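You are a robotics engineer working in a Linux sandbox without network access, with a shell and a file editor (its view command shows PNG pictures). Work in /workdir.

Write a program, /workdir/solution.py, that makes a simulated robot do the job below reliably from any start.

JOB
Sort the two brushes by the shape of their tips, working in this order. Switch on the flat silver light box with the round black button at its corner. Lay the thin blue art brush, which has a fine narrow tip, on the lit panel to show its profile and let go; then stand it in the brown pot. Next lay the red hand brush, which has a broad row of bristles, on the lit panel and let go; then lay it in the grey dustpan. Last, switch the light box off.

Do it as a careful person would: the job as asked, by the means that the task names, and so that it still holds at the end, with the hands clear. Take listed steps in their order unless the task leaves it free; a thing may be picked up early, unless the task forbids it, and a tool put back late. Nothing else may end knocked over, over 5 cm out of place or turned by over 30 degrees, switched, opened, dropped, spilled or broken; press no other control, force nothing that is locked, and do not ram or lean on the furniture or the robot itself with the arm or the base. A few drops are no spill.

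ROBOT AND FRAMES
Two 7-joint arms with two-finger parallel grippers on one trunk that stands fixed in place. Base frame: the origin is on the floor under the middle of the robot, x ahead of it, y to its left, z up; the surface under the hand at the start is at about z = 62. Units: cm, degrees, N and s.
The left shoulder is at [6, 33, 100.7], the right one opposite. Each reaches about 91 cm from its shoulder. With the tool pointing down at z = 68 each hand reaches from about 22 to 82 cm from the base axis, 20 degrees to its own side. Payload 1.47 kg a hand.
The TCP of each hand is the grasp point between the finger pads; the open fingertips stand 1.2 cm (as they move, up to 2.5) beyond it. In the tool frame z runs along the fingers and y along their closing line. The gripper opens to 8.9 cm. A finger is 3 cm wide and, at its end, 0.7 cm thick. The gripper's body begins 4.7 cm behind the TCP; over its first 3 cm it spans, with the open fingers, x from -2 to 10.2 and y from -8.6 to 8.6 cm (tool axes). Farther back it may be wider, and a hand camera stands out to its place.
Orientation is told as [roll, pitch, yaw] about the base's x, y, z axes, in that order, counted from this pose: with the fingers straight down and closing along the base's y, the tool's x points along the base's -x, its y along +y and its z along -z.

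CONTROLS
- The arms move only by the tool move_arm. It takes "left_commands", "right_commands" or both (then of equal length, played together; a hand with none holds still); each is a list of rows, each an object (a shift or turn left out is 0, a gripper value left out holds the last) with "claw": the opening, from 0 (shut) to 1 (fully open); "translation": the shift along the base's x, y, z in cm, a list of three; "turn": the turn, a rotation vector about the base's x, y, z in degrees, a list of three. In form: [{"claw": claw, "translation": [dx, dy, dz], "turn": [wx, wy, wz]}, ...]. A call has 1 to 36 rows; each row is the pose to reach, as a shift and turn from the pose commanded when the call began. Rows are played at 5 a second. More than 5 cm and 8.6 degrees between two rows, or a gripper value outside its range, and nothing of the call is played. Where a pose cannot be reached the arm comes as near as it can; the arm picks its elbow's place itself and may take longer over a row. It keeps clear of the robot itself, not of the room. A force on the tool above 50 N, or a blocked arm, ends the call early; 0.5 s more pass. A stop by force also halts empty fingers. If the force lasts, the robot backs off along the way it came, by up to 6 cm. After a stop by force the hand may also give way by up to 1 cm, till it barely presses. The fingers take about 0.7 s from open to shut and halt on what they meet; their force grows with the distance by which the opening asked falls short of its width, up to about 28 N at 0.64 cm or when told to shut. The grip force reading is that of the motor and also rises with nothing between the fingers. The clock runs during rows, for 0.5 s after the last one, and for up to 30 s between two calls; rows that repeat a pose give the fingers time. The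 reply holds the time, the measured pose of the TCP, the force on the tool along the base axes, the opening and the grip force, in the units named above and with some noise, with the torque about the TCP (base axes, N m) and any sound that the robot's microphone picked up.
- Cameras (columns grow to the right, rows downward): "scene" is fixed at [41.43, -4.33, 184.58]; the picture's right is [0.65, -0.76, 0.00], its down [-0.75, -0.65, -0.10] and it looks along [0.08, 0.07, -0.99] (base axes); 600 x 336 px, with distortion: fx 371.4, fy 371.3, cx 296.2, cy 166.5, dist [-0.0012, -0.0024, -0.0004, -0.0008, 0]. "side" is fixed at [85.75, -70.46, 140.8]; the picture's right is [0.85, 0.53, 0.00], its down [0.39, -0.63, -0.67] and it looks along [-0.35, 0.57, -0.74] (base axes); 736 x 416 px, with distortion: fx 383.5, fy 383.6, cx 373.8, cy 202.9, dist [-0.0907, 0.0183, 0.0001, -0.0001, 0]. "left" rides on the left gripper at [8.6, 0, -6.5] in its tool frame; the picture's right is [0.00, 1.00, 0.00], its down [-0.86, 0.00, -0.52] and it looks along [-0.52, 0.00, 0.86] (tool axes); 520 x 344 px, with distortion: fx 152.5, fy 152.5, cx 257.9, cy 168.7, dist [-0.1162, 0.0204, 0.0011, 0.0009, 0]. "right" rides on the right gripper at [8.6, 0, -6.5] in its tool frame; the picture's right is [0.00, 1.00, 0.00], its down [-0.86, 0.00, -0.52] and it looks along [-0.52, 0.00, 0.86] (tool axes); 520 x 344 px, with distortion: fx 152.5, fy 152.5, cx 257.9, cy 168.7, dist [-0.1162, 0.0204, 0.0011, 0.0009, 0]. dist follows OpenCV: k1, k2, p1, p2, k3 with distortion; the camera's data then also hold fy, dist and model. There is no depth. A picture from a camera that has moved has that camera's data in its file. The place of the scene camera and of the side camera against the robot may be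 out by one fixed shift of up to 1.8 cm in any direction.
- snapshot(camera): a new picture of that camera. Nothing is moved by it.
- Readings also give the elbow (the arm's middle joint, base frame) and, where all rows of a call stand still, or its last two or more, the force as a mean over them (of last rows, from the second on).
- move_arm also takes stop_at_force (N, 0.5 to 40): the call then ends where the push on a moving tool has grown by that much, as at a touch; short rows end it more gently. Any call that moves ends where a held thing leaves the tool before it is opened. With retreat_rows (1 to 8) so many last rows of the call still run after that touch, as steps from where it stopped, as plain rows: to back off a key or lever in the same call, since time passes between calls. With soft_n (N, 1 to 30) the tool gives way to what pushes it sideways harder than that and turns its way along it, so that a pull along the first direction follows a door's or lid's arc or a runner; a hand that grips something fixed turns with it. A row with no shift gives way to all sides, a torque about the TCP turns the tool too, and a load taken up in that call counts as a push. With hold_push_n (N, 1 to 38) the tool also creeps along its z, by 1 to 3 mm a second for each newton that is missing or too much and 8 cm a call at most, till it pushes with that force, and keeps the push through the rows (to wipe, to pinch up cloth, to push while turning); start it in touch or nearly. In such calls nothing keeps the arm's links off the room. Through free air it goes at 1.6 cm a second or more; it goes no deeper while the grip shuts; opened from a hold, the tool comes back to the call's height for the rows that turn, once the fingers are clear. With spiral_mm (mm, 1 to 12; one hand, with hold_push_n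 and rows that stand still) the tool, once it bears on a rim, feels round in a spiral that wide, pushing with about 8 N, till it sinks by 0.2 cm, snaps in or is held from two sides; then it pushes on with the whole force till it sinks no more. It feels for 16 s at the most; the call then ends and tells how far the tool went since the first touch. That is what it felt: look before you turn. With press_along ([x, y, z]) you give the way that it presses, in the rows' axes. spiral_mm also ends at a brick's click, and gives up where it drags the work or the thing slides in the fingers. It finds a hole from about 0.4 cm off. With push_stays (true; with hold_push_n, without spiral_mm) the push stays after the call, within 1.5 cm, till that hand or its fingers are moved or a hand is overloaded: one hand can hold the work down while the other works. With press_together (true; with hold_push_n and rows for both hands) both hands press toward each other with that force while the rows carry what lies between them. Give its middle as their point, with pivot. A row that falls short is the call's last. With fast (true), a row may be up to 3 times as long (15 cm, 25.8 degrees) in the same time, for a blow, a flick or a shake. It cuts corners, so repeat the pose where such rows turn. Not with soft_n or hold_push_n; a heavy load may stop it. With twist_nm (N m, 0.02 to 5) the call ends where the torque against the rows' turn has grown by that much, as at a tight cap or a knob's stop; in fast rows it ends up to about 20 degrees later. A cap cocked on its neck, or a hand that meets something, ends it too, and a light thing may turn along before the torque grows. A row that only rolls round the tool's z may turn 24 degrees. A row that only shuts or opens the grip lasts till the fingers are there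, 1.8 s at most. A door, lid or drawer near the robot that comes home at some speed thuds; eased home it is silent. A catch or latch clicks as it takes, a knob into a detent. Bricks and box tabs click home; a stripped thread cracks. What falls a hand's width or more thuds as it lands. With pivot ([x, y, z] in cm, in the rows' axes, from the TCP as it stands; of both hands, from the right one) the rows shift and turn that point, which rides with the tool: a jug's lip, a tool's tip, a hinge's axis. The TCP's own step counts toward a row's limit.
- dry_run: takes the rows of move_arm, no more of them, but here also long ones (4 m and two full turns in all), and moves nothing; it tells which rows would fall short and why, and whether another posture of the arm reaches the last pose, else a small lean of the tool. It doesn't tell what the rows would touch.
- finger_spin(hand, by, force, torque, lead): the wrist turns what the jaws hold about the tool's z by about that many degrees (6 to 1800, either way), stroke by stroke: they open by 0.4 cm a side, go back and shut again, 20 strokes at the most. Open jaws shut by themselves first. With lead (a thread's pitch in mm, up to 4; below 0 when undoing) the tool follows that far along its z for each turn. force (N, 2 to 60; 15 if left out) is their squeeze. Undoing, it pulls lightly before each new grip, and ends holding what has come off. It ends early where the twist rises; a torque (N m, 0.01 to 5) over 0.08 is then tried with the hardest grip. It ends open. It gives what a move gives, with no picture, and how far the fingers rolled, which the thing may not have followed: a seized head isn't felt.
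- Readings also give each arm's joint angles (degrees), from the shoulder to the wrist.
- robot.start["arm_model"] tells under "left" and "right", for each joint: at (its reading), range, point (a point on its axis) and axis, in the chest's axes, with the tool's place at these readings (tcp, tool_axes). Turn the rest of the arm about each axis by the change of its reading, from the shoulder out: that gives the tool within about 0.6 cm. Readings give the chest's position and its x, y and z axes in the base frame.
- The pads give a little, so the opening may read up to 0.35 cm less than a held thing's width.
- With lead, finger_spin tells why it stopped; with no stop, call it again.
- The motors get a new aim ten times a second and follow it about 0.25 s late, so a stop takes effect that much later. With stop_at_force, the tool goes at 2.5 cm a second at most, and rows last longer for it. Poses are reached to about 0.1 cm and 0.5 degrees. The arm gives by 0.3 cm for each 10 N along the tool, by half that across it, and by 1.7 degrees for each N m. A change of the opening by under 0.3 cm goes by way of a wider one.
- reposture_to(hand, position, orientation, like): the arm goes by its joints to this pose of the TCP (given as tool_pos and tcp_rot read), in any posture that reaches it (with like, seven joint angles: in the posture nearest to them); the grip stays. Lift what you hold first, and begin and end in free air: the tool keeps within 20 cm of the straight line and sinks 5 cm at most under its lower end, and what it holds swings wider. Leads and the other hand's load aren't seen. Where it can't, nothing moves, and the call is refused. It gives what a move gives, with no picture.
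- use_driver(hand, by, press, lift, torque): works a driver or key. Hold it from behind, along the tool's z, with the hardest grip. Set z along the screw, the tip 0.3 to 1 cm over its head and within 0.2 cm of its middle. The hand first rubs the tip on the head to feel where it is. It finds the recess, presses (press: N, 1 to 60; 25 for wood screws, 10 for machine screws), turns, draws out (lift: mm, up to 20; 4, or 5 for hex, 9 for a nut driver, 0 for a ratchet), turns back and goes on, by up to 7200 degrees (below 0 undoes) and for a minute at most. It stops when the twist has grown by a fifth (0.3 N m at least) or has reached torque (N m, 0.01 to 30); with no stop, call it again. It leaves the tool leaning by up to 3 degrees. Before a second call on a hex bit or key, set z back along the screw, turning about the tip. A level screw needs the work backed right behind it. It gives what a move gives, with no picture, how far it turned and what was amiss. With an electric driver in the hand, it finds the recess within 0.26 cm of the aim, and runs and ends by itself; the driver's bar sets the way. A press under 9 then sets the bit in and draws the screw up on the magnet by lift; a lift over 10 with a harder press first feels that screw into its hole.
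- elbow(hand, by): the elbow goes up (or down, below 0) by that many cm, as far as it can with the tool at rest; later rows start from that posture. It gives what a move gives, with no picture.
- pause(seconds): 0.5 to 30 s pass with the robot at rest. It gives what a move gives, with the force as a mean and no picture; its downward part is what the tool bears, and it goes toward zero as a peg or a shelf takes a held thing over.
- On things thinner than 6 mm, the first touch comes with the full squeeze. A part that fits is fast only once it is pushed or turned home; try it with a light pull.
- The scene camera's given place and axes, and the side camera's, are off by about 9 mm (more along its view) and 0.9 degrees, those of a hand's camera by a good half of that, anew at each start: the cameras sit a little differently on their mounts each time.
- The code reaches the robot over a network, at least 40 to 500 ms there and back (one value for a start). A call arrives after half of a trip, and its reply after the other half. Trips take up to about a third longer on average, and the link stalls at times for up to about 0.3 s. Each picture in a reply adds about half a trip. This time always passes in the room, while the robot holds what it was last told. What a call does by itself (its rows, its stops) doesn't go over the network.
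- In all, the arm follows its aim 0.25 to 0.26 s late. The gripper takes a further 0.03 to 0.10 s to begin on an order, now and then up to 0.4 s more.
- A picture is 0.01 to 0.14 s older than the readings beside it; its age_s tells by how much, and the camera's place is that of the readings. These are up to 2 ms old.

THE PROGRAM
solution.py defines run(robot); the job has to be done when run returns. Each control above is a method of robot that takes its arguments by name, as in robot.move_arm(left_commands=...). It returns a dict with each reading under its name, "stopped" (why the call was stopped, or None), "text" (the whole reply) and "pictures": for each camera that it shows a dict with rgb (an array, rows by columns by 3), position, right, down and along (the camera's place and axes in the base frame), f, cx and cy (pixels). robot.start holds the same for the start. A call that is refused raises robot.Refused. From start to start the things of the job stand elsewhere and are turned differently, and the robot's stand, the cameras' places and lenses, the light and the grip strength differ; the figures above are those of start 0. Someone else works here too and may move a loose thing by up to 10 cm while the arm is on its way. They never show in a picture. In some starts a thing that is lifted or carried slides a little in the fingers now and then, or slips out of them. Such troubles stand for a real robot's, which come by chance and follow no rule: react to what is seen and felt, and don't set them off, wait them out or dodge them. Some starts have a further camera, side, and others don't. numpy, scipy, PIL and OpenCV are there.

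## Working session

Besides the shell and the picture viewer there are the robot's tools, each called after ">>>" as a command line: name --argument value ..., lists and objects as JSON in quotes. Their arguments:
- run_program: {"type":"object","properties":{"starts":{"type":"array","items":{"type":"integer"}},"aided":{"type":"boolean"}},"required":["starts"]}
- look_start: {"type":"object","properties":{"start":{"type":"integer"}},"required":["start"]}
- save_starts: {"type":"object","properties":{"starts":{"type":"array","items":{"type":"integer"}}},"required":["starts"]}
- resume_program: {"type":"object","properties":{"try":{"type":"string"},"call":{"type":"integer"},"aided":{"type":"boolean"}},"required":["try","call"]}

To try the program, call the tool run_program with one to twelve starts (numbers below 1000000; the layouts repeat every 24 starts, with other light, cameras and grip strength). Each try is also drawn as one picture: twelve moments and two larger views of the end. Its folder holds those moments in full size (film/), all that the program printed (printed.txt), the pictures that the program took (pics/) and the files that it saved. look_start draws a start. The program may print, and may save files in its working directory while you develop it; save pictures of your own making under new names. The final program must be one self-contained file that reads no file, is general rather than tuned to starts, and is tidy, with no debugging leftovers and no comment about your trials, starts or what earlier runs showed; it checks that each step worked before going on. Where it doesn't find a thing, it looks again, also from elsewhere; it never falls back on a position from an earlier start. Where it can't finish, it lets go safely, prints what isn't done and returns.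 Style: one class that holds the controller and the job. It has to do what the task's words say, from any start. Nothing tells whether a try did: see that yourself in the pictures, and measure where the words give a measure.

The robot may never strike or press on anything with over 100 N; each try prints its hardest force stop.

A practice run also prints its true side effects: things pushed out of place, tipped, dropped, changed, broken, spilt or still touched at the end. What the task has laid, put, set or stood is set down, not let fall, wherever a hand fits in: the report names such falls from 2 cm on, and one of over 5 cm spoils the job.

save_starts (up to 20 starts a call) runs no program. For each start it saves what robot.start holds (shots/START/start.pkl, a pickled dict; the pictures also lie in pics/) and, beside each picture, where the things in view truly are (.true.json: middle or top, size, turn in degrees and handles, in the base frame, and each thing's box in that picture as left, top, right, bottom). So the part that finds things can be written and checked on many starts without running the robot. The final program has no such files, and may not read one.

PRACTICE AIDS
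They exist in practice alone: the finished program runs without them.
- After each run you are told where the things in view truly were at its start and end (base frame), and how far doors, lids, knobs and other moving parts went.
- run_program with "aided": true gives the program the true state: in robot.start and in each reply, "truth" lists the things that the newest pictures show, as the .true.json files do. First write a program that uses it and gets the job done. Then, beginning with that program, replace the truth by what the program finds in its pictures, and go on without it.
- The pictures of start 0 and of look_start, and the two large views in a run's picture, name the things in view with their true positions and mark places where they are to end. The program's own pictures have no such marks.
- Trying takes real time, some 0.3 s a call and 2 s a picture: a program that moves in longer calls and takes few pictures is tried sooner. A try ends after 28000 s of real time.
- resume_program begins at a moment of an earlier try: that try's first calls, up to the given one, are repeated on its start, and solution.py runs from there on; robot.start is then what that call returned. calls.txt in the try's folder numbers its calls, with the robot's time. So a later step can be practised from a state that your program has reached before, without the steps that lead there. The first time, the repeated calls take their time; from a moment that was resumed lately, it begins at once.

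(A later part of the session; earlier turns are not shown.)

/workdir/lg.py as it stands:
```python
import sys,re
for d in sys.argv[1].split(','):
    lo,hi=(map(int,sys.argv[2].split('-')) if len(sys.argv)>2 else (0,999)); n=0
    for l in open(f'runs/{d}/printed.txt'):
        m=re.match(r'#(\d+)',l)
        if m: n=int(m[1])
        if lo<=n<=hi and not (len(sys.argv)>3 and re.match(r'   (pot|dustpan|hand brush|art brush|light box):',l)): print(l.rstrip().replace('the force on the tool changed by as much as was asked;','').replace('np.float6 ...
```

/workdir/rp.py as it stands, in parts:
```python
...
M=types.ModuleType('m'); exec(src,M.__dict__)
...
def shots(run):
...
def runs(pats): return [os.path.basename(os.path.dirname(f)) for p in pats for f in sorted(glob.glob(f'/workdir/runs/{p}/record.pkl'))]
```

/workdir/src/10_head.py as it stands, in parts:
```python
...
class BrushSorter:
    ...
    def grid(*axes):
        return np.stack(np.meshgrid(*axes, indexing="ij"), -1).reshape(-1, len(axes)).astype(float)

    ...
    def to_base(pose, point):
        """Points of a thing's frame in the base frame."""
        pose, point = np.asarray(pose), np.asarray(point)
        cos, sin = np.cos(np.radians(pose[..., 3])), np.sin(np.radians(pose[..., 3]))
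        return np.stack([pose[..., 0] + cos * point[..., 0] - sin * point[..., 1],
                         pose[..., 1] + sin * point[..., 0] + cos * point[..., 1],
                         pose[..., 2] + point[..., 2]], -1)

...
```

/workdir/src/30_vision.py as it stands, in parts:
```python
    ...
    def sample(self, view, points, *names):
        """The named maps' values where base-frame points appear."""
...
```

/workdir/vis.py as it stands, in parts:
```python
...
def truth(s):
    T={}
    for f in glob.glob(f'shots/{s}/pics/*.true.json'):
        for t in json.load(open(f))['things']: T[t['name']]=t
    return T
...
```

```bash
cd /workdir && ls runs | tail -30 && python3 lg.py 013_start15 0-999 | cut -c1-170 | head -170; cat mont.py; cat ev.py es.py e2.sh
```

```text
003_start0
004_start1
007_start0
007_start1
008_start0
008_start1
009_start0
009_start1
010_start0
010_start1
010_start2
010_start3
011_start2
012_start0
012_start2
013_start10
013_start11
013_start12
013_start13
013_start14
013_start15
013_start4
013_start5
013_start6
013_start7
013_start8
013_start9
   light box: True [ 54.  -47.   62.  315.2]  d2.6 sc [0.87, 0.13, 0.89, 0.17, 0.68, 0.17]
   pot: True [69.3 -7.  62.   0. ]  d2.1 sc [0.68, 0.66, 0.59] err [-0.6 -0.1] -0 tilt 0
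   dustpan: True [ 31.1 -81.3  62.  308.2]  d3.0 sc [1.0, 0.31, 0.92] err [-2.3 -0.7] -2 tilt 0
   hand brush: True [ 30.4 -34.   62.  224.3]  d3.0 sc [1.0, 0.92, 0.92] err [-0.8 -0.1] -1 tilt 0
   art brush: True [ 36.3 -17.3  62.  231.3]  d1.5 sc [0.49, 0.62, -0.03] err [-1.5 -1.5] 0 tilt 0
#1 move l t6 p[22.2, -5.48, 112.67] r[0.1, -28.0, -46.9] F[0.1, 0.7, 0.3] w8.87 q[60, -32, 10, 130, -7, 56, -155]
#2 move r t11 p[19.37, -65.04, 106.0] r[-0.2, -9.1, 105.6] F[0.6, 0.3, 0.5] w8.86 q[-66, -18, -2, 118, 1, 88, 7]
#3 move r t16 p[32.0, -56.94, 109.34] r[-0.1, -18.5, -148.7] F[-0.1, 0.0, 0.1] w8.86 q[-40, -18, 8, 115, -14, 91, -64]
#4 move r t20 p[44.53, -48.98, 112.54] r[0.2, -28.2, -43.0] F[-0.2, -0.1, 0.0] w8.86 q[-15, -32, -1, 130, -15, 57, -148]
#5 snap scene
#6 snap left
#7 snap right
   find_lamp [] -> True [ 72.7 -28.6  98.5   0. ]  (0.0s)
#8 move l t25 p[28.02, 11.12, 109.61] r[0.0, -0.2, -17.0] F[0.3, -0.4, 0.5] w8.87 q[48, -32, -2, 125, -1, 87, -151]
#9 move r t28 p[32.37, -48.88, 84.73] r[0.0, 0.2, -74.9] F[0.0, -0.7, -0.8] w0.0 q[-21, -21, -10, 159, -5, 42, -132]
#10 snap right
   pot: False [69.3 -7.  62.   0. ]  d2.1 sc [0.04]
   dustpan: False [ 31.1 -81.3  62.  308.2]  d3.0 sc [0.31]
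   hand brush: True [ 31.7 -33.9  62.  223.7]  d1.8 sc [0.78] err [ 0.5 -0. ] -1 tilt 0
   art brush: False [ 36.3 -17.3  62.  231.3]  d1.5 sc [0.19]
   light box: True [ 54.6 -47.   62.  313.7]  d1.3 sc [0.92, 0.06] err [0.2 0.4] -1 tilt 0
   lit [] -> False   (0.0s)
#11 move r t32 p[33.07, -48.84, 69.73] r[0.0, 0.2, -74.9] F[0.2, -0.5, -0.5] w0.0 q[-22, 15, -5, 159, 13, 6, -145]
#12 move r t35 p[33.08, -48.77, 66.63] r[0.0, 0.1, -74.9] F[-0.3, 0.2, 2.5] w0.0 q[-27, 23, 0, 157, 15, 0, -147] stopped in row 12 (right hand):  the commanded pose now  
#13 move r t37 p[32.96, -48.7, 84.88] r[0.0, 0.2, -74.9] F[0.4, 0.7, -0.7] w0.0 q[-18, -20, -13, 158, -6, 42, -131]
#14 snap right
   lit [] -> False   (0.0s)
Trying again: the light box did not switch
#15 move r t40 p[32.87, -48.25, 84.76] r[0.1, 0.1, -90.2] F[-0.5, -0.3, -0.1] w0.0 q[-20, -20, -10, 159, -5, 42, -116]
#16 snap right
   pot: False [69.3 -7.  62.   0. ]  d2.1 sc [0.0]
   dustpan: False [ 31.1 -81.3  62.  308.2]  d3.0 sc [0.29]
   hand brush: True [ 31.7 -33.9  62.  223.7]  d1.8 sc [0.7] err [ 0.5 -0. ] -1 tilt 0
   art brush: False [ 36.3 -17.3  62.  231.3]  d1.5 sc [0.2]
   light box: True [ 55.  -47.2  62.  313.9]  d1.4 sc [0.82, 0.93] err [0.6 0.2] -1 tilt 0
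   lit [] -> True   (0.0s)
   plan_grasp ['art brush', 'light box'] -> ((2.0761954434286185), 'right', array([-1. , -0. ,  2.6,  0. ,  0. ]))   (1.4s)
#17 move r t47 p[36.84, -16.44, 76.43] r[-0.1, 0.0, -128.7] F[0.0, 1.1, 0.4] w3.0 q[5, 4, 22, 154, -3, 23, -21]
#18 snap right
   pot: False [69.3 -7.  62.   0. ]  d2.1 sc [0.04]
   dustpan: False [ 31.1 -81.3  62.  308.2]  d3.0 sc [0.35]
   hand brush: False [ 31.7 -33.9  62.  223.7]  d1.8 sc [0.39]
   art brush: True [ 37.7 -16.3  62.  230.4]  d0.6 sc [0.98] err [-0.1 -0.5] -1 tilt 0
   plan_grasp ['art brush', 'light box'] -> ((1.9501906935075972), 'right', array([-1. , -0. ,  2.6,  0. ,  0. ]))   (1.5s)
#19 move r t52 p[38.18, -15.55, 76.5] r[-0.1, 0.0, -129.7] F[0.5, -0.1, 0.1] w3.0 q[6, 6, 22, 150, -5, 24, -18]
#20 snap right
   pot: False [69.3 -7.  62.   0. ]  d2.1 sc [0.04]
   dustpan: False [ 31.1 -81.3  62.  308.2]  d3.0 sc [0.35]
   hand brush: False [ 31.7 -33.9  62.  223.7]  d1.8 sc [0.37]
   art brush: True [ 37.6 -16.3  62.  230.4]  d0.6 sc [0.96] err [-0.2 -0.5] -1 tilt 0
#21 move r t55 p[38.21, -15.61, 73.55] r[-0.1, 0.0, -129.7] F[0.0, -0.7, -0.1] w3.0 q[7, 12, 19, 150, -12, 19, -13]
#22 move r t60 p[38.29, -15.47, 64.49] r[-0.1, 0.0, -129.7] F[-0.4, -0.1, 1.3] w3.0 q[20, 32, 3, 145, -24, 4, -3] stopped in row 23 (right hand):  the commanded pose now
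#23 move r t62 p[38.24, -15.49, 64.52] r[-0.1, 0.0, -129.7] F[-0.2, 0.7, -0.9] w0.84 q[20, 32, 3, 145, -24, 4, -3]
#24 move r t64 p[38.16, -15.58, 68.56] r[-0.1, 0.0, -129.7] F[0.6, -0.6, 0.4] w0.84 q[14, 23, 10, 148, -22, 10, -6]
   plan_ending ['light box'] -> ((1.79866042364588), array([ 51.2, -46.3,  66.8, 598.9,   0. ]))   (0.7s)
#25 move r t70 p[51.18, -46.34, 76.75] r[0.0, 0.0, -121.2] F[-0.4, -0.9, -0.3] w0.84 q[-23, 20, 6, 128, -4, 32, -72]
#26 snap right
   in hand: off [ 0.4  0.1 -0.1] tilt 0
   pot: False [69.3 -7.  62.   0. ]  d2.1 sc [0.0]
   dustpan: False [ 31.1 -81.3  62.  308.2]  d3.0 sc [0.16]
   hand brush: True [ 33.7 -33.7  62.  228.6]  d1.2 sc [0.74] err [2.5 0.2] 4 tilt 0
   light box: True [ 55.  -47.2  62.  313.9]  d1.4 sc [0.54, 0.68] err [0.6 0.2] -1 tilt 0
#27 move r t77 p[51.16, -46.36, 66.72] r[0.0, 0.0, -121.2] F[0.2, 0.1, 0.4] w0.84 q[-21, 36, 4, 126, -7, 18, -70] stopped in row 25 (right hand):  the commanded pose now
#28 move r t78 p[51.17, -46.4, 66.71] r[0.1, 0.0, -121.2] F[0.9, -0.2, 1.6] w2.97 q[-21, 36, 4, 126, -7, 18, -70]
#29 move r t81 p[51.13, -46.38, 78.55] r[0.1, 0.0, -121.2] F[0.0, 0.4, 0.5] w3.03 q[-24, 17, 7, 128, -4, 34, -72]
#30 snap right
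   pot: False [69.3 -7.  62.   0. ]  d2.1 sc [0.0]
   dustpan: False [ 31.1 -81.3  62.  308.2]  d3.0 sc [0.31]
   hand brush: True [ 32.4 -34.4  62.  229.3]  d1.0 sc [0.77] err [ 1.2 -0.5] 4 tilt 0
   art brush: True [ 50.9 -47.1  64.2 238.9]  d0.6 sc [0.4] err [ 0.1 -0.2] -0 tilt 0
   plan_grasp ['art brush', 'pot'] -> ((2.5060641349008455), 'right', array([  1.4,   0. ,   2.9,   0. , -22. ]))   (0.2s)
#31 move r t84 p[47.92, -52.21, 78.11] r[0.3, 22.0, -121.0] F[0.1, 0.5, -0.4] w3.03 q[-48, 19, 17, 130, 29, 36, -116]
#32 snap right
   pot: False [69.3 -7.  62.   0. ]  d2.1 sc [0.0]
   dustpan: False [ 31.1 -81.3  62.  308.2]  d3.0 sc [0.19]
   hand brush: True [ 32.8 -34.   62.  228.4]  d1.0 sc [0.85] err [ 1.6 -0.1] 3 tilt 0
   art brush: True [ 50.9 -47.2  64.2 238.5]  d0.6 sc [0.25] err [ 0.1 -0.3] -0 tilt 0
#33 move r t87 p[48.37, -51.3, 75.41] r[0.3, 22.0, -121.0] F[-0.2, 0.4, -0.6] w3.03 q[-48, 23, 18, 130, 30, 32, -116]
#34 move r t93 p[50.08, -48.57, 67.07] r[0.2, 21.9, -121.0] F[0.2, 0.1, 0.1] w3.03 q[-45, 37, 20, 127, 32, 19, -118] stopped in row 23 (right hand):  the commanded pose n
#35 move r t94 p[50.06, -48.59, 67.09] r[0.2, 21.9, -121.4] F[0.1, 0.0, -0.5] w0.92 q[-45, 37, 20, 127, 32, 19, -118]
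#36 move r t97 p[50.0, -48.66, 71.03] r[0.2, 21.9, -121.4] F[0.6, 0.6, 0.6] w0.92 q[-45, 30, 20, 129, 31, 24, -116]
   plan_ending ['pot'] -> ((2.0558884539866664), array([ 69.9,  -7.1,  75.6, 345. ,  56. ]))   (0.0s)
#37 move r t102 p[55.42, -20.1, 87.03] r[-0.1, -4.5, -85.3] F[0.1, 0.9, -0.2] w0.92 q[-8, 16, 25, 114, -14, 53, -69]
#38 move r t108 p[69.9, -7.12, 87.06] r[0.5, -56.0, -15.6] F[0.3, 0.2, -0.5] w0.92 q[12, 35, 21, 101, -99, 44, -61]
#39 snap right
   in hand: off [ 0.3 -0.1  0.1] tilt 78
   dustpan: False [ 31.1 -81.3  62.  308.2]  d3.0 sc [0.0]
   hand brush: False [ 32.8 -34.   62.  228.4]  d1.0 sc [0.0]
   pot: True [69.3 -7.  62.   0. ]  d2.1 sc [0.4] err [-0.6 -0.1] -0 tilt 0
#40 move r t111 p[69.98, -7.05, 84.99] r[0.4, -56.0, -15.5] F[0.3, -0.1, 0.3] w0.92 q[12, 38, 20, 100, -101, 44, -58]
#41 move r t116 p[69.99, -7.11, 75.8] r[0.5, -56.0, -15.6] F[1.2, -0.5, 0.6] w0.92 q[14, 49, 19, 96, -111, 46, -49] stopped in row 23 (right hand):  the commanded pose no
#42 snap right
   in hand: off [ 0.4 -0.1  0.2] tilt 78
#43 move r t119 p[69.98, -7.1, 75.79] r[0.4, -56.0, -15.5] F[-0.2, 0.8, 0.2] w3.05 q[14, 49, 19, 96, -111, 46, -49]
#44 move r t121 p[60.31, -4.49, 82.55] r[-0.1, -56.2, -15.4] F[-0.1, 0.2, 0.1] w3.02 q[18, 32, 23, 114, -102, 52, -47]
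#45 snap right
   plan_grasp ['hand brush', 'light box'] -> ((3.7036937528471126), 'right', array([ 2.4,  0. ,  6.5,  0. , 15. ]))   (1.4s)
#46 move r t128 p[26.7, -18.91, 82.61] r[0.0, -41.7, -55.3] F[0.6, 0.1, -0.6] w6.45 q[39, -12, 24, 160, -37, 59, -35]
#47 move r t132 p[33.3, -33.46, 80.21] r[0.0, -15.2, -131.6] F[-0.2, -0.3, 0.8] w6.4 q[10, -11, -5, 158, -16, 45, -30]
#48 snap right
   pot: False [69.3 -7.  62.   0. ]  d2.1 sc [0.0]
   dustpan: True [ 34.1 -80.3  62.  300.4]  d3.0 sc [0.48] err [0.7 0.3] -10 tilt 0
   hand brush: True [ 32.7 -32.6  62.  224.9]  d0.9 sc [0.9] err [1.5 1.3] -0 tilt 0
#49 move r t135 p[32.67, -32.65, 77.17] r[0.0, -15.0, -134.9] F[0.0, 0.2, -0.2] w6.4 q[10, -5, -4, 160, -16, 38, -26]
#50 move r t140 p[30.93, -34.39, 68.51] r[0.0, -15.0, -134.9] F[0.0, 0.2, -0.1] w6.4 q[9, 15, -10, 161, -29, 17, -17]
#51 move r t143 p[30.95, -34.37, 68.5] r[0.0, -15.0, -134.9] F[0.2, 0.2, 0.4] w3.6 q[9, 15, -10, 161, -29, 17, -17]
#52 move r t145 p[30.89, -34.42, 72.53] r[0.0, -14.9, -134.9] F[0.1, 0.1, -1.9] w3.6 q[8, 3, -7, 163, -23, 26, -22]
   plan_ending ['light box'] -> ((2.8835003747183663), array([ 53.3, -48.5,  70.7, 553.9,  15. ]))   (1.1s)
#53 move r t150 p[53.27, -48.56, 80.66] r[-0.1, -14.9, -166.1] F[-0.1, 0.7, -3.2] w3.6 q[-4, 27, -12, 107, -2, 59, -28]
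#54 snap right
   in hand: off [-1.9 -0.   0.5] tilt 1
   pot: False [69.3 -7.  62.   0. ]  d2.1 sc [0.04]
   dustpan: True [ 33.  -81.   62.  309.5]  d2.5 sc [0.73] err [-0.4 -0.4] -0 tilt 0
   light box: True [ 55.  -47.2  62.  313.9]  d1.4 sc [0.38, 0.46] err [0.6 0.2] -1 tilt 0
#55 move r t156 p[53.25, -48.59, 70.68] r[-0.1, -15.0, -166.1] F[0.3, 0.9, -0.9] w3.6 q[-4, 39, -12, 108, 1, 47, -29]
#56 move r t158 p[53.21, -48.49, 70.59] r[-0.1, -15.0, -166.1] F[-0.2, -0.4, -0.5] w6.36 q[-4, 39, -12, 108, 1, 47, -29]
#57 move r t161 p[56.11, -47.69, 82.24] r[-0.1, -15.0, -166.1] F[-0.5, -0.1, -0.8] w6.36 q[-3, 30, -13, 100, -1, 64, -28]
#58 snap right
   pot: False [69.3 -7.  62.   0. ]  d2.1 sc [0.04]
   dustpan: True [ 33.  -81.   62.  309.5]  d2.5 sc [0.74] err [-0.4 -0.4] -0 tilt 0
   hand brush: True [ 53.7 -48.5  64.2 193.4]  d0.7 sc [0.69] err [-0.  -0.2] -1 tilt 0
   plan_grasp ['hand brush', 'dustpan'] -> ((2.626682689685137), 'right', array([3. , 0. , 6.2, 0. , 0. ]))   (0.8s)
#59 move r t164 p[50.76, -49.28, 82.45] r[-0.1, -0.2, -166.5] F[0.6, -0.3, -0.5] w6.36 q[-7, 14, -13, 126, 4, 41, -37]
#60 snap right
   pot: False [69.3 -7.  62.   0. ]  d2.1 sc [0.05]
   dustpan: True [ 33.  -81.   62.  309.5]  d2.5 sc [0.76] err [-0.4 -0.4] -0 tilt 0
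   hand brush: True [ 52.  -49.   64.2 192.9]  d0.7 sc [0.68] err [-1.7 -0.7] -1 tilt 0
   plan_grasp ['hand brush', 'dustpan'] -> ((2.605540064467045), 'right', array([3. , 0. , 6.2, 0. , 0. ]))   (0.8s)
#61 move r t168 p[48.93, -49.71, 82.46] r[0.0, 0.2, -167.0] F[0.1, 0.3, 0.1] w6.36 q[-8, 11, -13, 130, 4, 40, -37]
#62 snap right
   pot: False [69.3 -7.  62.   0. ]  d2.1 sc [0.05]
   dustpan: True [ 33.  -81.   62.  309.5]  d2.5 sc [0.75] err [-0.4 -0.4] -0 tilt 0
   hand brush: True [ 51.8 -49.1  64.2 193.5]  d0.8 sc [0.67] err [-1.9 -0.8] -0 tilt 0
#63 move r t171 p[48.82, -49.79, 79.48] r[0.0, 0.1, -166.4] F[0.7, -0.3, -0.5] w6.36 q[-9, 15, -13, 130, 6, 35, -39]
#64 move r t176 p[48.71, -49.82, 70.41] r[0.0, 0.1, -166.4] F[0.4, 0.3, 0.1] w6.36 q[-12, 28, -8, 130, 11, 22, -43]
#65 move r t178 p[48.71, -49.8, 70.42] r[-0.1, 0.1, -166.4] F[-0.4, -0.3, -0.8] w3.61 q[-12, 28, -8, 130, 11, 22, -43]
#66 move r t180 p[48.59, -49.89, 74.47] r[-0.1, 0.0, -166.4] F[-0.7, -0.4, -2.0] w3.61 q[-10, 22, -10, 131, 9, 28, -42]
   plan_ending ['dustpan'] -> ((2.5897946520470922), array([ 36.5, -83.3,  68.5, 559.5,   0. ]))   (0.1s)
#67 move r t186 p[36.45, -83.34, 78.59] r[0.1, 0.2, -160.5] F[0.3, -0.6, -2.9] w3.61 q[-44, 37, -18, 99, 15, 47, -88]
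#68 snap right
   in hand: off [ 2.1 -0.  -0. ] tilt 1
   pot: False [69.3 -7.  62.   0. ]  d2.1 sc [0.0]
   dustpan: True [ 33.6 -80.9  62.  309.6]  d1.1 sc [0.85] err [ 0.2 -0.3] -0 tilt 0
#69 move r t192 p[36.37, -83.27, 68.59] r[0.1, 0.3, -160.5] F[-0.7, -0.6, -2.1] w3.61 q[-47, 48, -14, 97, 18, 36, -90] stopped in row 25 (right hand):  the commanded pose
#70 move r t194 p[36.37, -83.26, 68.59] r[0.2, 0.1, -160.5] F[0.6, 1.4, -0.2] w6.43 q[-46, 48, -14, 97, 18, 36, -90]
#71 move r t196 p[36.34, -83.29, 80.58] r[0.0, -0.4, -160.5] F[0.0, 0.3, 0.2] w6.43 q[-44, 35, -18, 98, 13, 49, -86]
#72 snap right
   pot: False [69.3 -7.  62.   0. ]  d2.1 sc [0.0]
   dustpan: True [ 33.8 -80.4  62.  309.3]  d0.8 sc [0.86] err [0.4 0.2] -1 tilt 0
   hand brush: True [ 42.  -81.4  62.  199. ]  d1.1 sc [0.86] err [0.8 0.1] -1 tilt 1
#73 move r t203 p[33.36, -48.72, 84.86] r[0.1, -0.2, -74.9] F[-0.5, -0.8, 0.8] w0.0 q[-21, -19, -10, 158, -5, 41, -131]
#74 snap right
   pot: False [69.3 -7.  62.   0. ]  d2.1 sc [0.04]
   dustpan: False [ 33.8 -80.4  62.  309.3]  d0.8 sc [0.26]
   hand brush: False [ 42.  -81.4  62.  199. ]  d1.1 sc [0.23]
   light box: True [ 54.8 -47.2  62.  314.2]  d1.2 sc [0.86, 1.0] err [0.4 0.2] -1 tilt 0
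   lit [] -> True   (0.0s)
#75 move r t206 p[33.06, -48.75, 69.73] r[0.1, -0.4, -75.0] F[0.1, 0.2, 0.0] w0.0 q[-23, 15, -5, 160, 10, 6, -142]
#76 move r t209 p[33.08, -48.88, 66.62] r[0.1, -0.4, -75.0] F[-0.5, -0.6, 2.4] w0.0 q[-28, 23, 0, 157, 11, -1, -143] stopped in row 12 (right hand):  the commanded pose n
#77 move r t212 p[33.01, -48.66, 84.74] r[0.0, 0.1, -75.0] F[0.0, 0.3, 0.7] w0.0 q[-20, -20, -11, 158, -6, 41, -131]
#78 snap right
   lit [] -> False   (0.0s)
#79 move r t215 p[27.95, -54.87, 109.69] r[-0.3, 0.1, -73.1] F[-0.4, 0.9, -0.5] w8.85 q[-23, -34, -15, 125, -9, 88, -142]
The job is done.
.
.
.

import cv2,numpy as np,sys
def mont(ims,cols,labels=None):
    h=max(i.shape[0] for i in ims); w=max(i.shape[1] for i in ims)
    rows=(len(ims)+cols-1)//cols
    M=np.zeros((rows*h,cols*w,3),np.uint8)
    for k,i in enumerate(ims):
        if i.ndim==2: i=cv2.cvtColor(i,cv2.COLOR_GRAY2BGR)
        i=i.copy()
        if labels: cv2.putText(i,str(labels[k]),(4,16),0,0.55,(0,255,255),2)
        M[k//cols*h:k//cols*h+i.shape[0],k%cols*w:k%cols*w+i.shape[1]]=i
    return M
if __name__=='__main__':
    for c in ['scene','side','left','right']:
        for b in range(2):
            ss=range(b*12,b*12+12)
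            ims=[cv2.imread(f'shots/{s}/pics/000_{c}.png') for s in ss]
            cv2.imwrite(f'v/{c}{b}.jpg',mont(ims,3,list(ss)),[1,92])
from rp import *
name=sys.argv[1]; rng=np.random.default_rng(0); rows=[]
for run in runs(sys.argv[2:]):
    for e in shots(run):
        T=true_pose(e,name)
        if T is None or e['state']['held']==name or T[4]>15: continue
        B,v,p=e['make'](); B.things[name]=np.array([T[0]+rng.uniform(-5,5),T[1]+rng.uniform(-5,5),62,T[3]])
        B._fit=(0,0); M.LEAST_SCORE[name]=-1
        hit=B.spot(v,name,13,0.05)
        if not hit: continue
        d=B.to_local(np.array([*T[:3],T[3]]),hit[1][:3]); ang=B.wrap(hit[1][3]-T[3])*(name!='pot')
        rows.append((run,e['call'],e['camera'],'/'.join(e['why']),np.linalg.norm(T[:3]-v['origin']),hit[2],hit[3],d[0],d[1],ang,T[2],*B._fit,hit[0]))
pickle.dump(rows,open(f'/tmp/ev_{name}.pkl','wb'))
import pickle,sys,numpy as np
rows=pickle.load(open(f'/tmp/ev_{sys.argv[1]}.pkl','rb'))
def show(r): print(r[0][4:],r[1],r[2][:1],r[3][:16],'d%.0f sc%.2f sh%.2f rel%.2f'%(r[4],r[5],r[6],r[5]/r[6]),'err %.1f %.1f %.0f z%.1f fit %.2f %.2f'%r[7:13])
for lo,hi in ((0,25),(25,45),(45,80),(80,200)):
    rs=[r for r in rows if lo<=r[4]<hi and r[6]>=0.4]
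    if not rs: continue
    ok=lambda r: np.hypot(r[7],r[8])<1.2+r[4]*0.03 and abs(r[9])<12
    g=np.array([[r[5]/r[6],r[6],abs(r[7]),abs(r[8]),abs(r[9])] for r in rs if ok(r)]); b=[r for r in rs if not ok(r)]
    print(f'== {lo}-{hi}: good {len(g)} bad {len(b)}  rel share dx dy ang fit lead')
    if len(g): print(np.percentile(g,[0,10,90,100],axis=0).round(2))
    for r in sorted(b,key=lambda r:-r[5]/r[6])[:int(sys.argv[2])]: show(r)
n=$1; k=$2; shift; shift; python3 ev.py "$n" "$@"; echo "#### $n"; python3 es.py "$n" $k | sed 's/fit 0.00 0.00//' | tr -s ' ' | tr -d '\n' | sed 's/==/\n==/g; s/start/\n  /g; s/rel share dx dy ang fit lead//g'; echo
```

View /workdir/start0/pics/000_side.png

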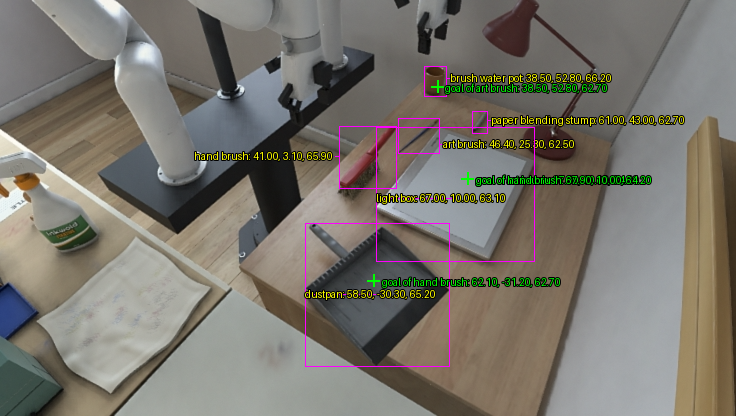

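```bash
cd /workdir && cat > /tmp/g.py <<'E'
import sys; sys.path.insert(0,'/workdir')
from rp import *
for run in runs(['01[03]*']):
    out=[]
    for e in shots(run):
        if 'switch' not in e['why']: continue
        B,v,p=e['make']()
        pts=M.PANEL_MIDDLE+B.grid(np.linspace(-10,10,15),np.linspace(-16,16,21),0)
        level,tone,seen=B.sample(v,B.to_base(B.things['light box'],pts),'level','tone','seen'); seen=seen>0.9
        lo,hi=np.percentile(tone[seen].mean(1),[30,70]); L=np.median(level[seen])
        out.append(f"{L:.0f}/{np.median(tone[seen].mean(1)):.2f}/{(L-212)/12-(hi-lo-0.016)/0.008:.1f}")
    print(run,' '.join(out[:7]))
E
python3 /tmp/g.py; grep -h "heard" runs/010_start0/printed.txt | cut -c150-400 | head -5; python3 - <<'E'
import sys; sys.path.insert(0,'/workdir')
from vis import truth
import numpy as np
for s in range(24):
    T={**truth(s+24),**truth(s)}
    st=T.get('paper blending stump'); a=T.get('art brush')
    if not st or not st.get('centre'): print(s,'no stump',list(T)); continue
    def seg(t):
        y=np.radians(t['yaw']); return np.array(t['centre'][:2])+np.linspace(-.5,.5,30)[:,None]*t['size'][0]*np.array([np.cos(y),np.sin(y)])
    print(s,st['size'],[round(np.linalg.norm(seg(st)[:,None]-seg(T[n]),axis=2).min(),1) for n in ('art brush','hand brush')],end=' | ')
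E
```

```text
010_start0 179/0.32/-7.3 255/0.64/5.5 255/0.52/5.5 188/0.29/-4.6
010_start1 179/0.31/-3.6 252/0.69/4.5 255/0.56/5.5 206/0.30/-5.2
010_start2 167/0.38/-9.3 250/0.90/4.6 255/0.75/5.5 177/0.22/-5.5
010_start3 170/0.33/-5.5 255/0.69/5.5 254/0.77/5.4 162/0.36/-7.3
013_start10 177/0.32/-7.9 244/0.71/4.2
013_start11 185/0.32/-2.8 253/0.66/4.9
013_start12 168/0.38/-7.0 243/0.93/4.2
013_start13 178/0.30/-7.6 255/0.59/5.5
013_start14 153/0.32/-8.8 255/0.79/5.5
013_start15 148/0.37/-5.9 226/1.02/1.8 240/1.06/2.7 251/0.98/4.0 147/0.33/-5.8
013_start4 161/0.42/-11.2 163/0.42/-11.2 158/0.42/-11.5 159/0.42/-11.5 158/0.42/-11.8
013_start5 171/0.34/-5.6 255/0.63/5.5
013_start6 182/0.39/-6.4 253/0.86/5.2
013_start7 160/0.31/-7.0 237/0.66/3.3 252/0.61/5.1
013_start8 175/0.34/-6.8 252/0.80/5.2
013_start9 174/0.31/-7.5 255/0.65/5.5
orce on the tool changed by as much as was asked; the commanded pose now l heard: click
 force on the tool changed by as much as was asked; the commanded pose now l heard: click
0 [14.5, 1.4, 1.4] [np.float64(12.8), np.float64(27.2)] | 1 [14.5, 1.4, 1.4] [np.float64(28.2), np.float64(27.2)] | 2 [14.5, 1.4, 1.4] [np.float64(16.0), np.float64(27.2)] | 3 [14.5, 1.4, 1.4] [np.float64(26.9), np.float64(27.2)] | 4 [14.5, 1.4, 1.4] [np.float64(21.4), np.float64(27.2)] | 5 no stump ['art brush', 'light box top', 'brush water pot', 'hand brush', 'dustpan', 'light box', 'light box power button']
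6 [14.5, 1.4, 1.4] [np.float64(9.0), np.float64(16.2)] | 7 [14.5, 1.4, 1.4] [np.float64(14.2), np.float64(27.2)] | 8 no stump ['light box power button', 'art brush', 'light box top', 'brush water pot', 'hand brush', 'dustpan', 'light box']
9 [14.5, 1.4, 1.4] [np.float64(35.0), np.float64(27.2)] | 10 [14.5, 1.4, 1.4] [np.float64(25.7), np.float64(27.2)] | 11 no stump ['light box power button', 'art brush', 'light box top', 'brush water pot', 'hand brush', 'dustpan']
12 [14.5, 1.4, 1.4] [np.float64(25.3), np.float64(27.2)] | 13 [14.5, 1.4, 1.4] [np.float64(26.8), np.float64(24.4)] | 14 [14.5, 1.4, 1.4] [np.float64(15.2), np.float64(37.8)] | 15 [14.5, 1.4, 1.4] [np.float64(29.5), np.float64(27.2)] | 16 [14.5, 1.4, 1.4] [np.float64(19.4), np.float64(26.3)] | 17 [14.5, 1.4, 1.4] [np.float64(12.1), np.float64(29.9)] | 18 no stump ['light box power button', 'art brush', 'light box top', 'brush water pot', 'hand brush', 'dustpan']
19 [14.5, 1.4, 1.4] [np.float64(30.4), np.float64(27.2)] | 20 [14.5, 1.4, 1.4] [np.float64(23.0), np.float64(18.7)] | 21 [14.5, 1.4, 1.4] [np.float64(23.0), np.float64(13.9)] | 22 no stump ['light box power button', 'art brush', 'light box top', 'brush water pot', 'hand brush', 'dustpan', 'light box', 'cotton rag']
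23 [14.5, 1.4, 1.4] [np.float64(23.0), np.float64(27.2)] | 
```

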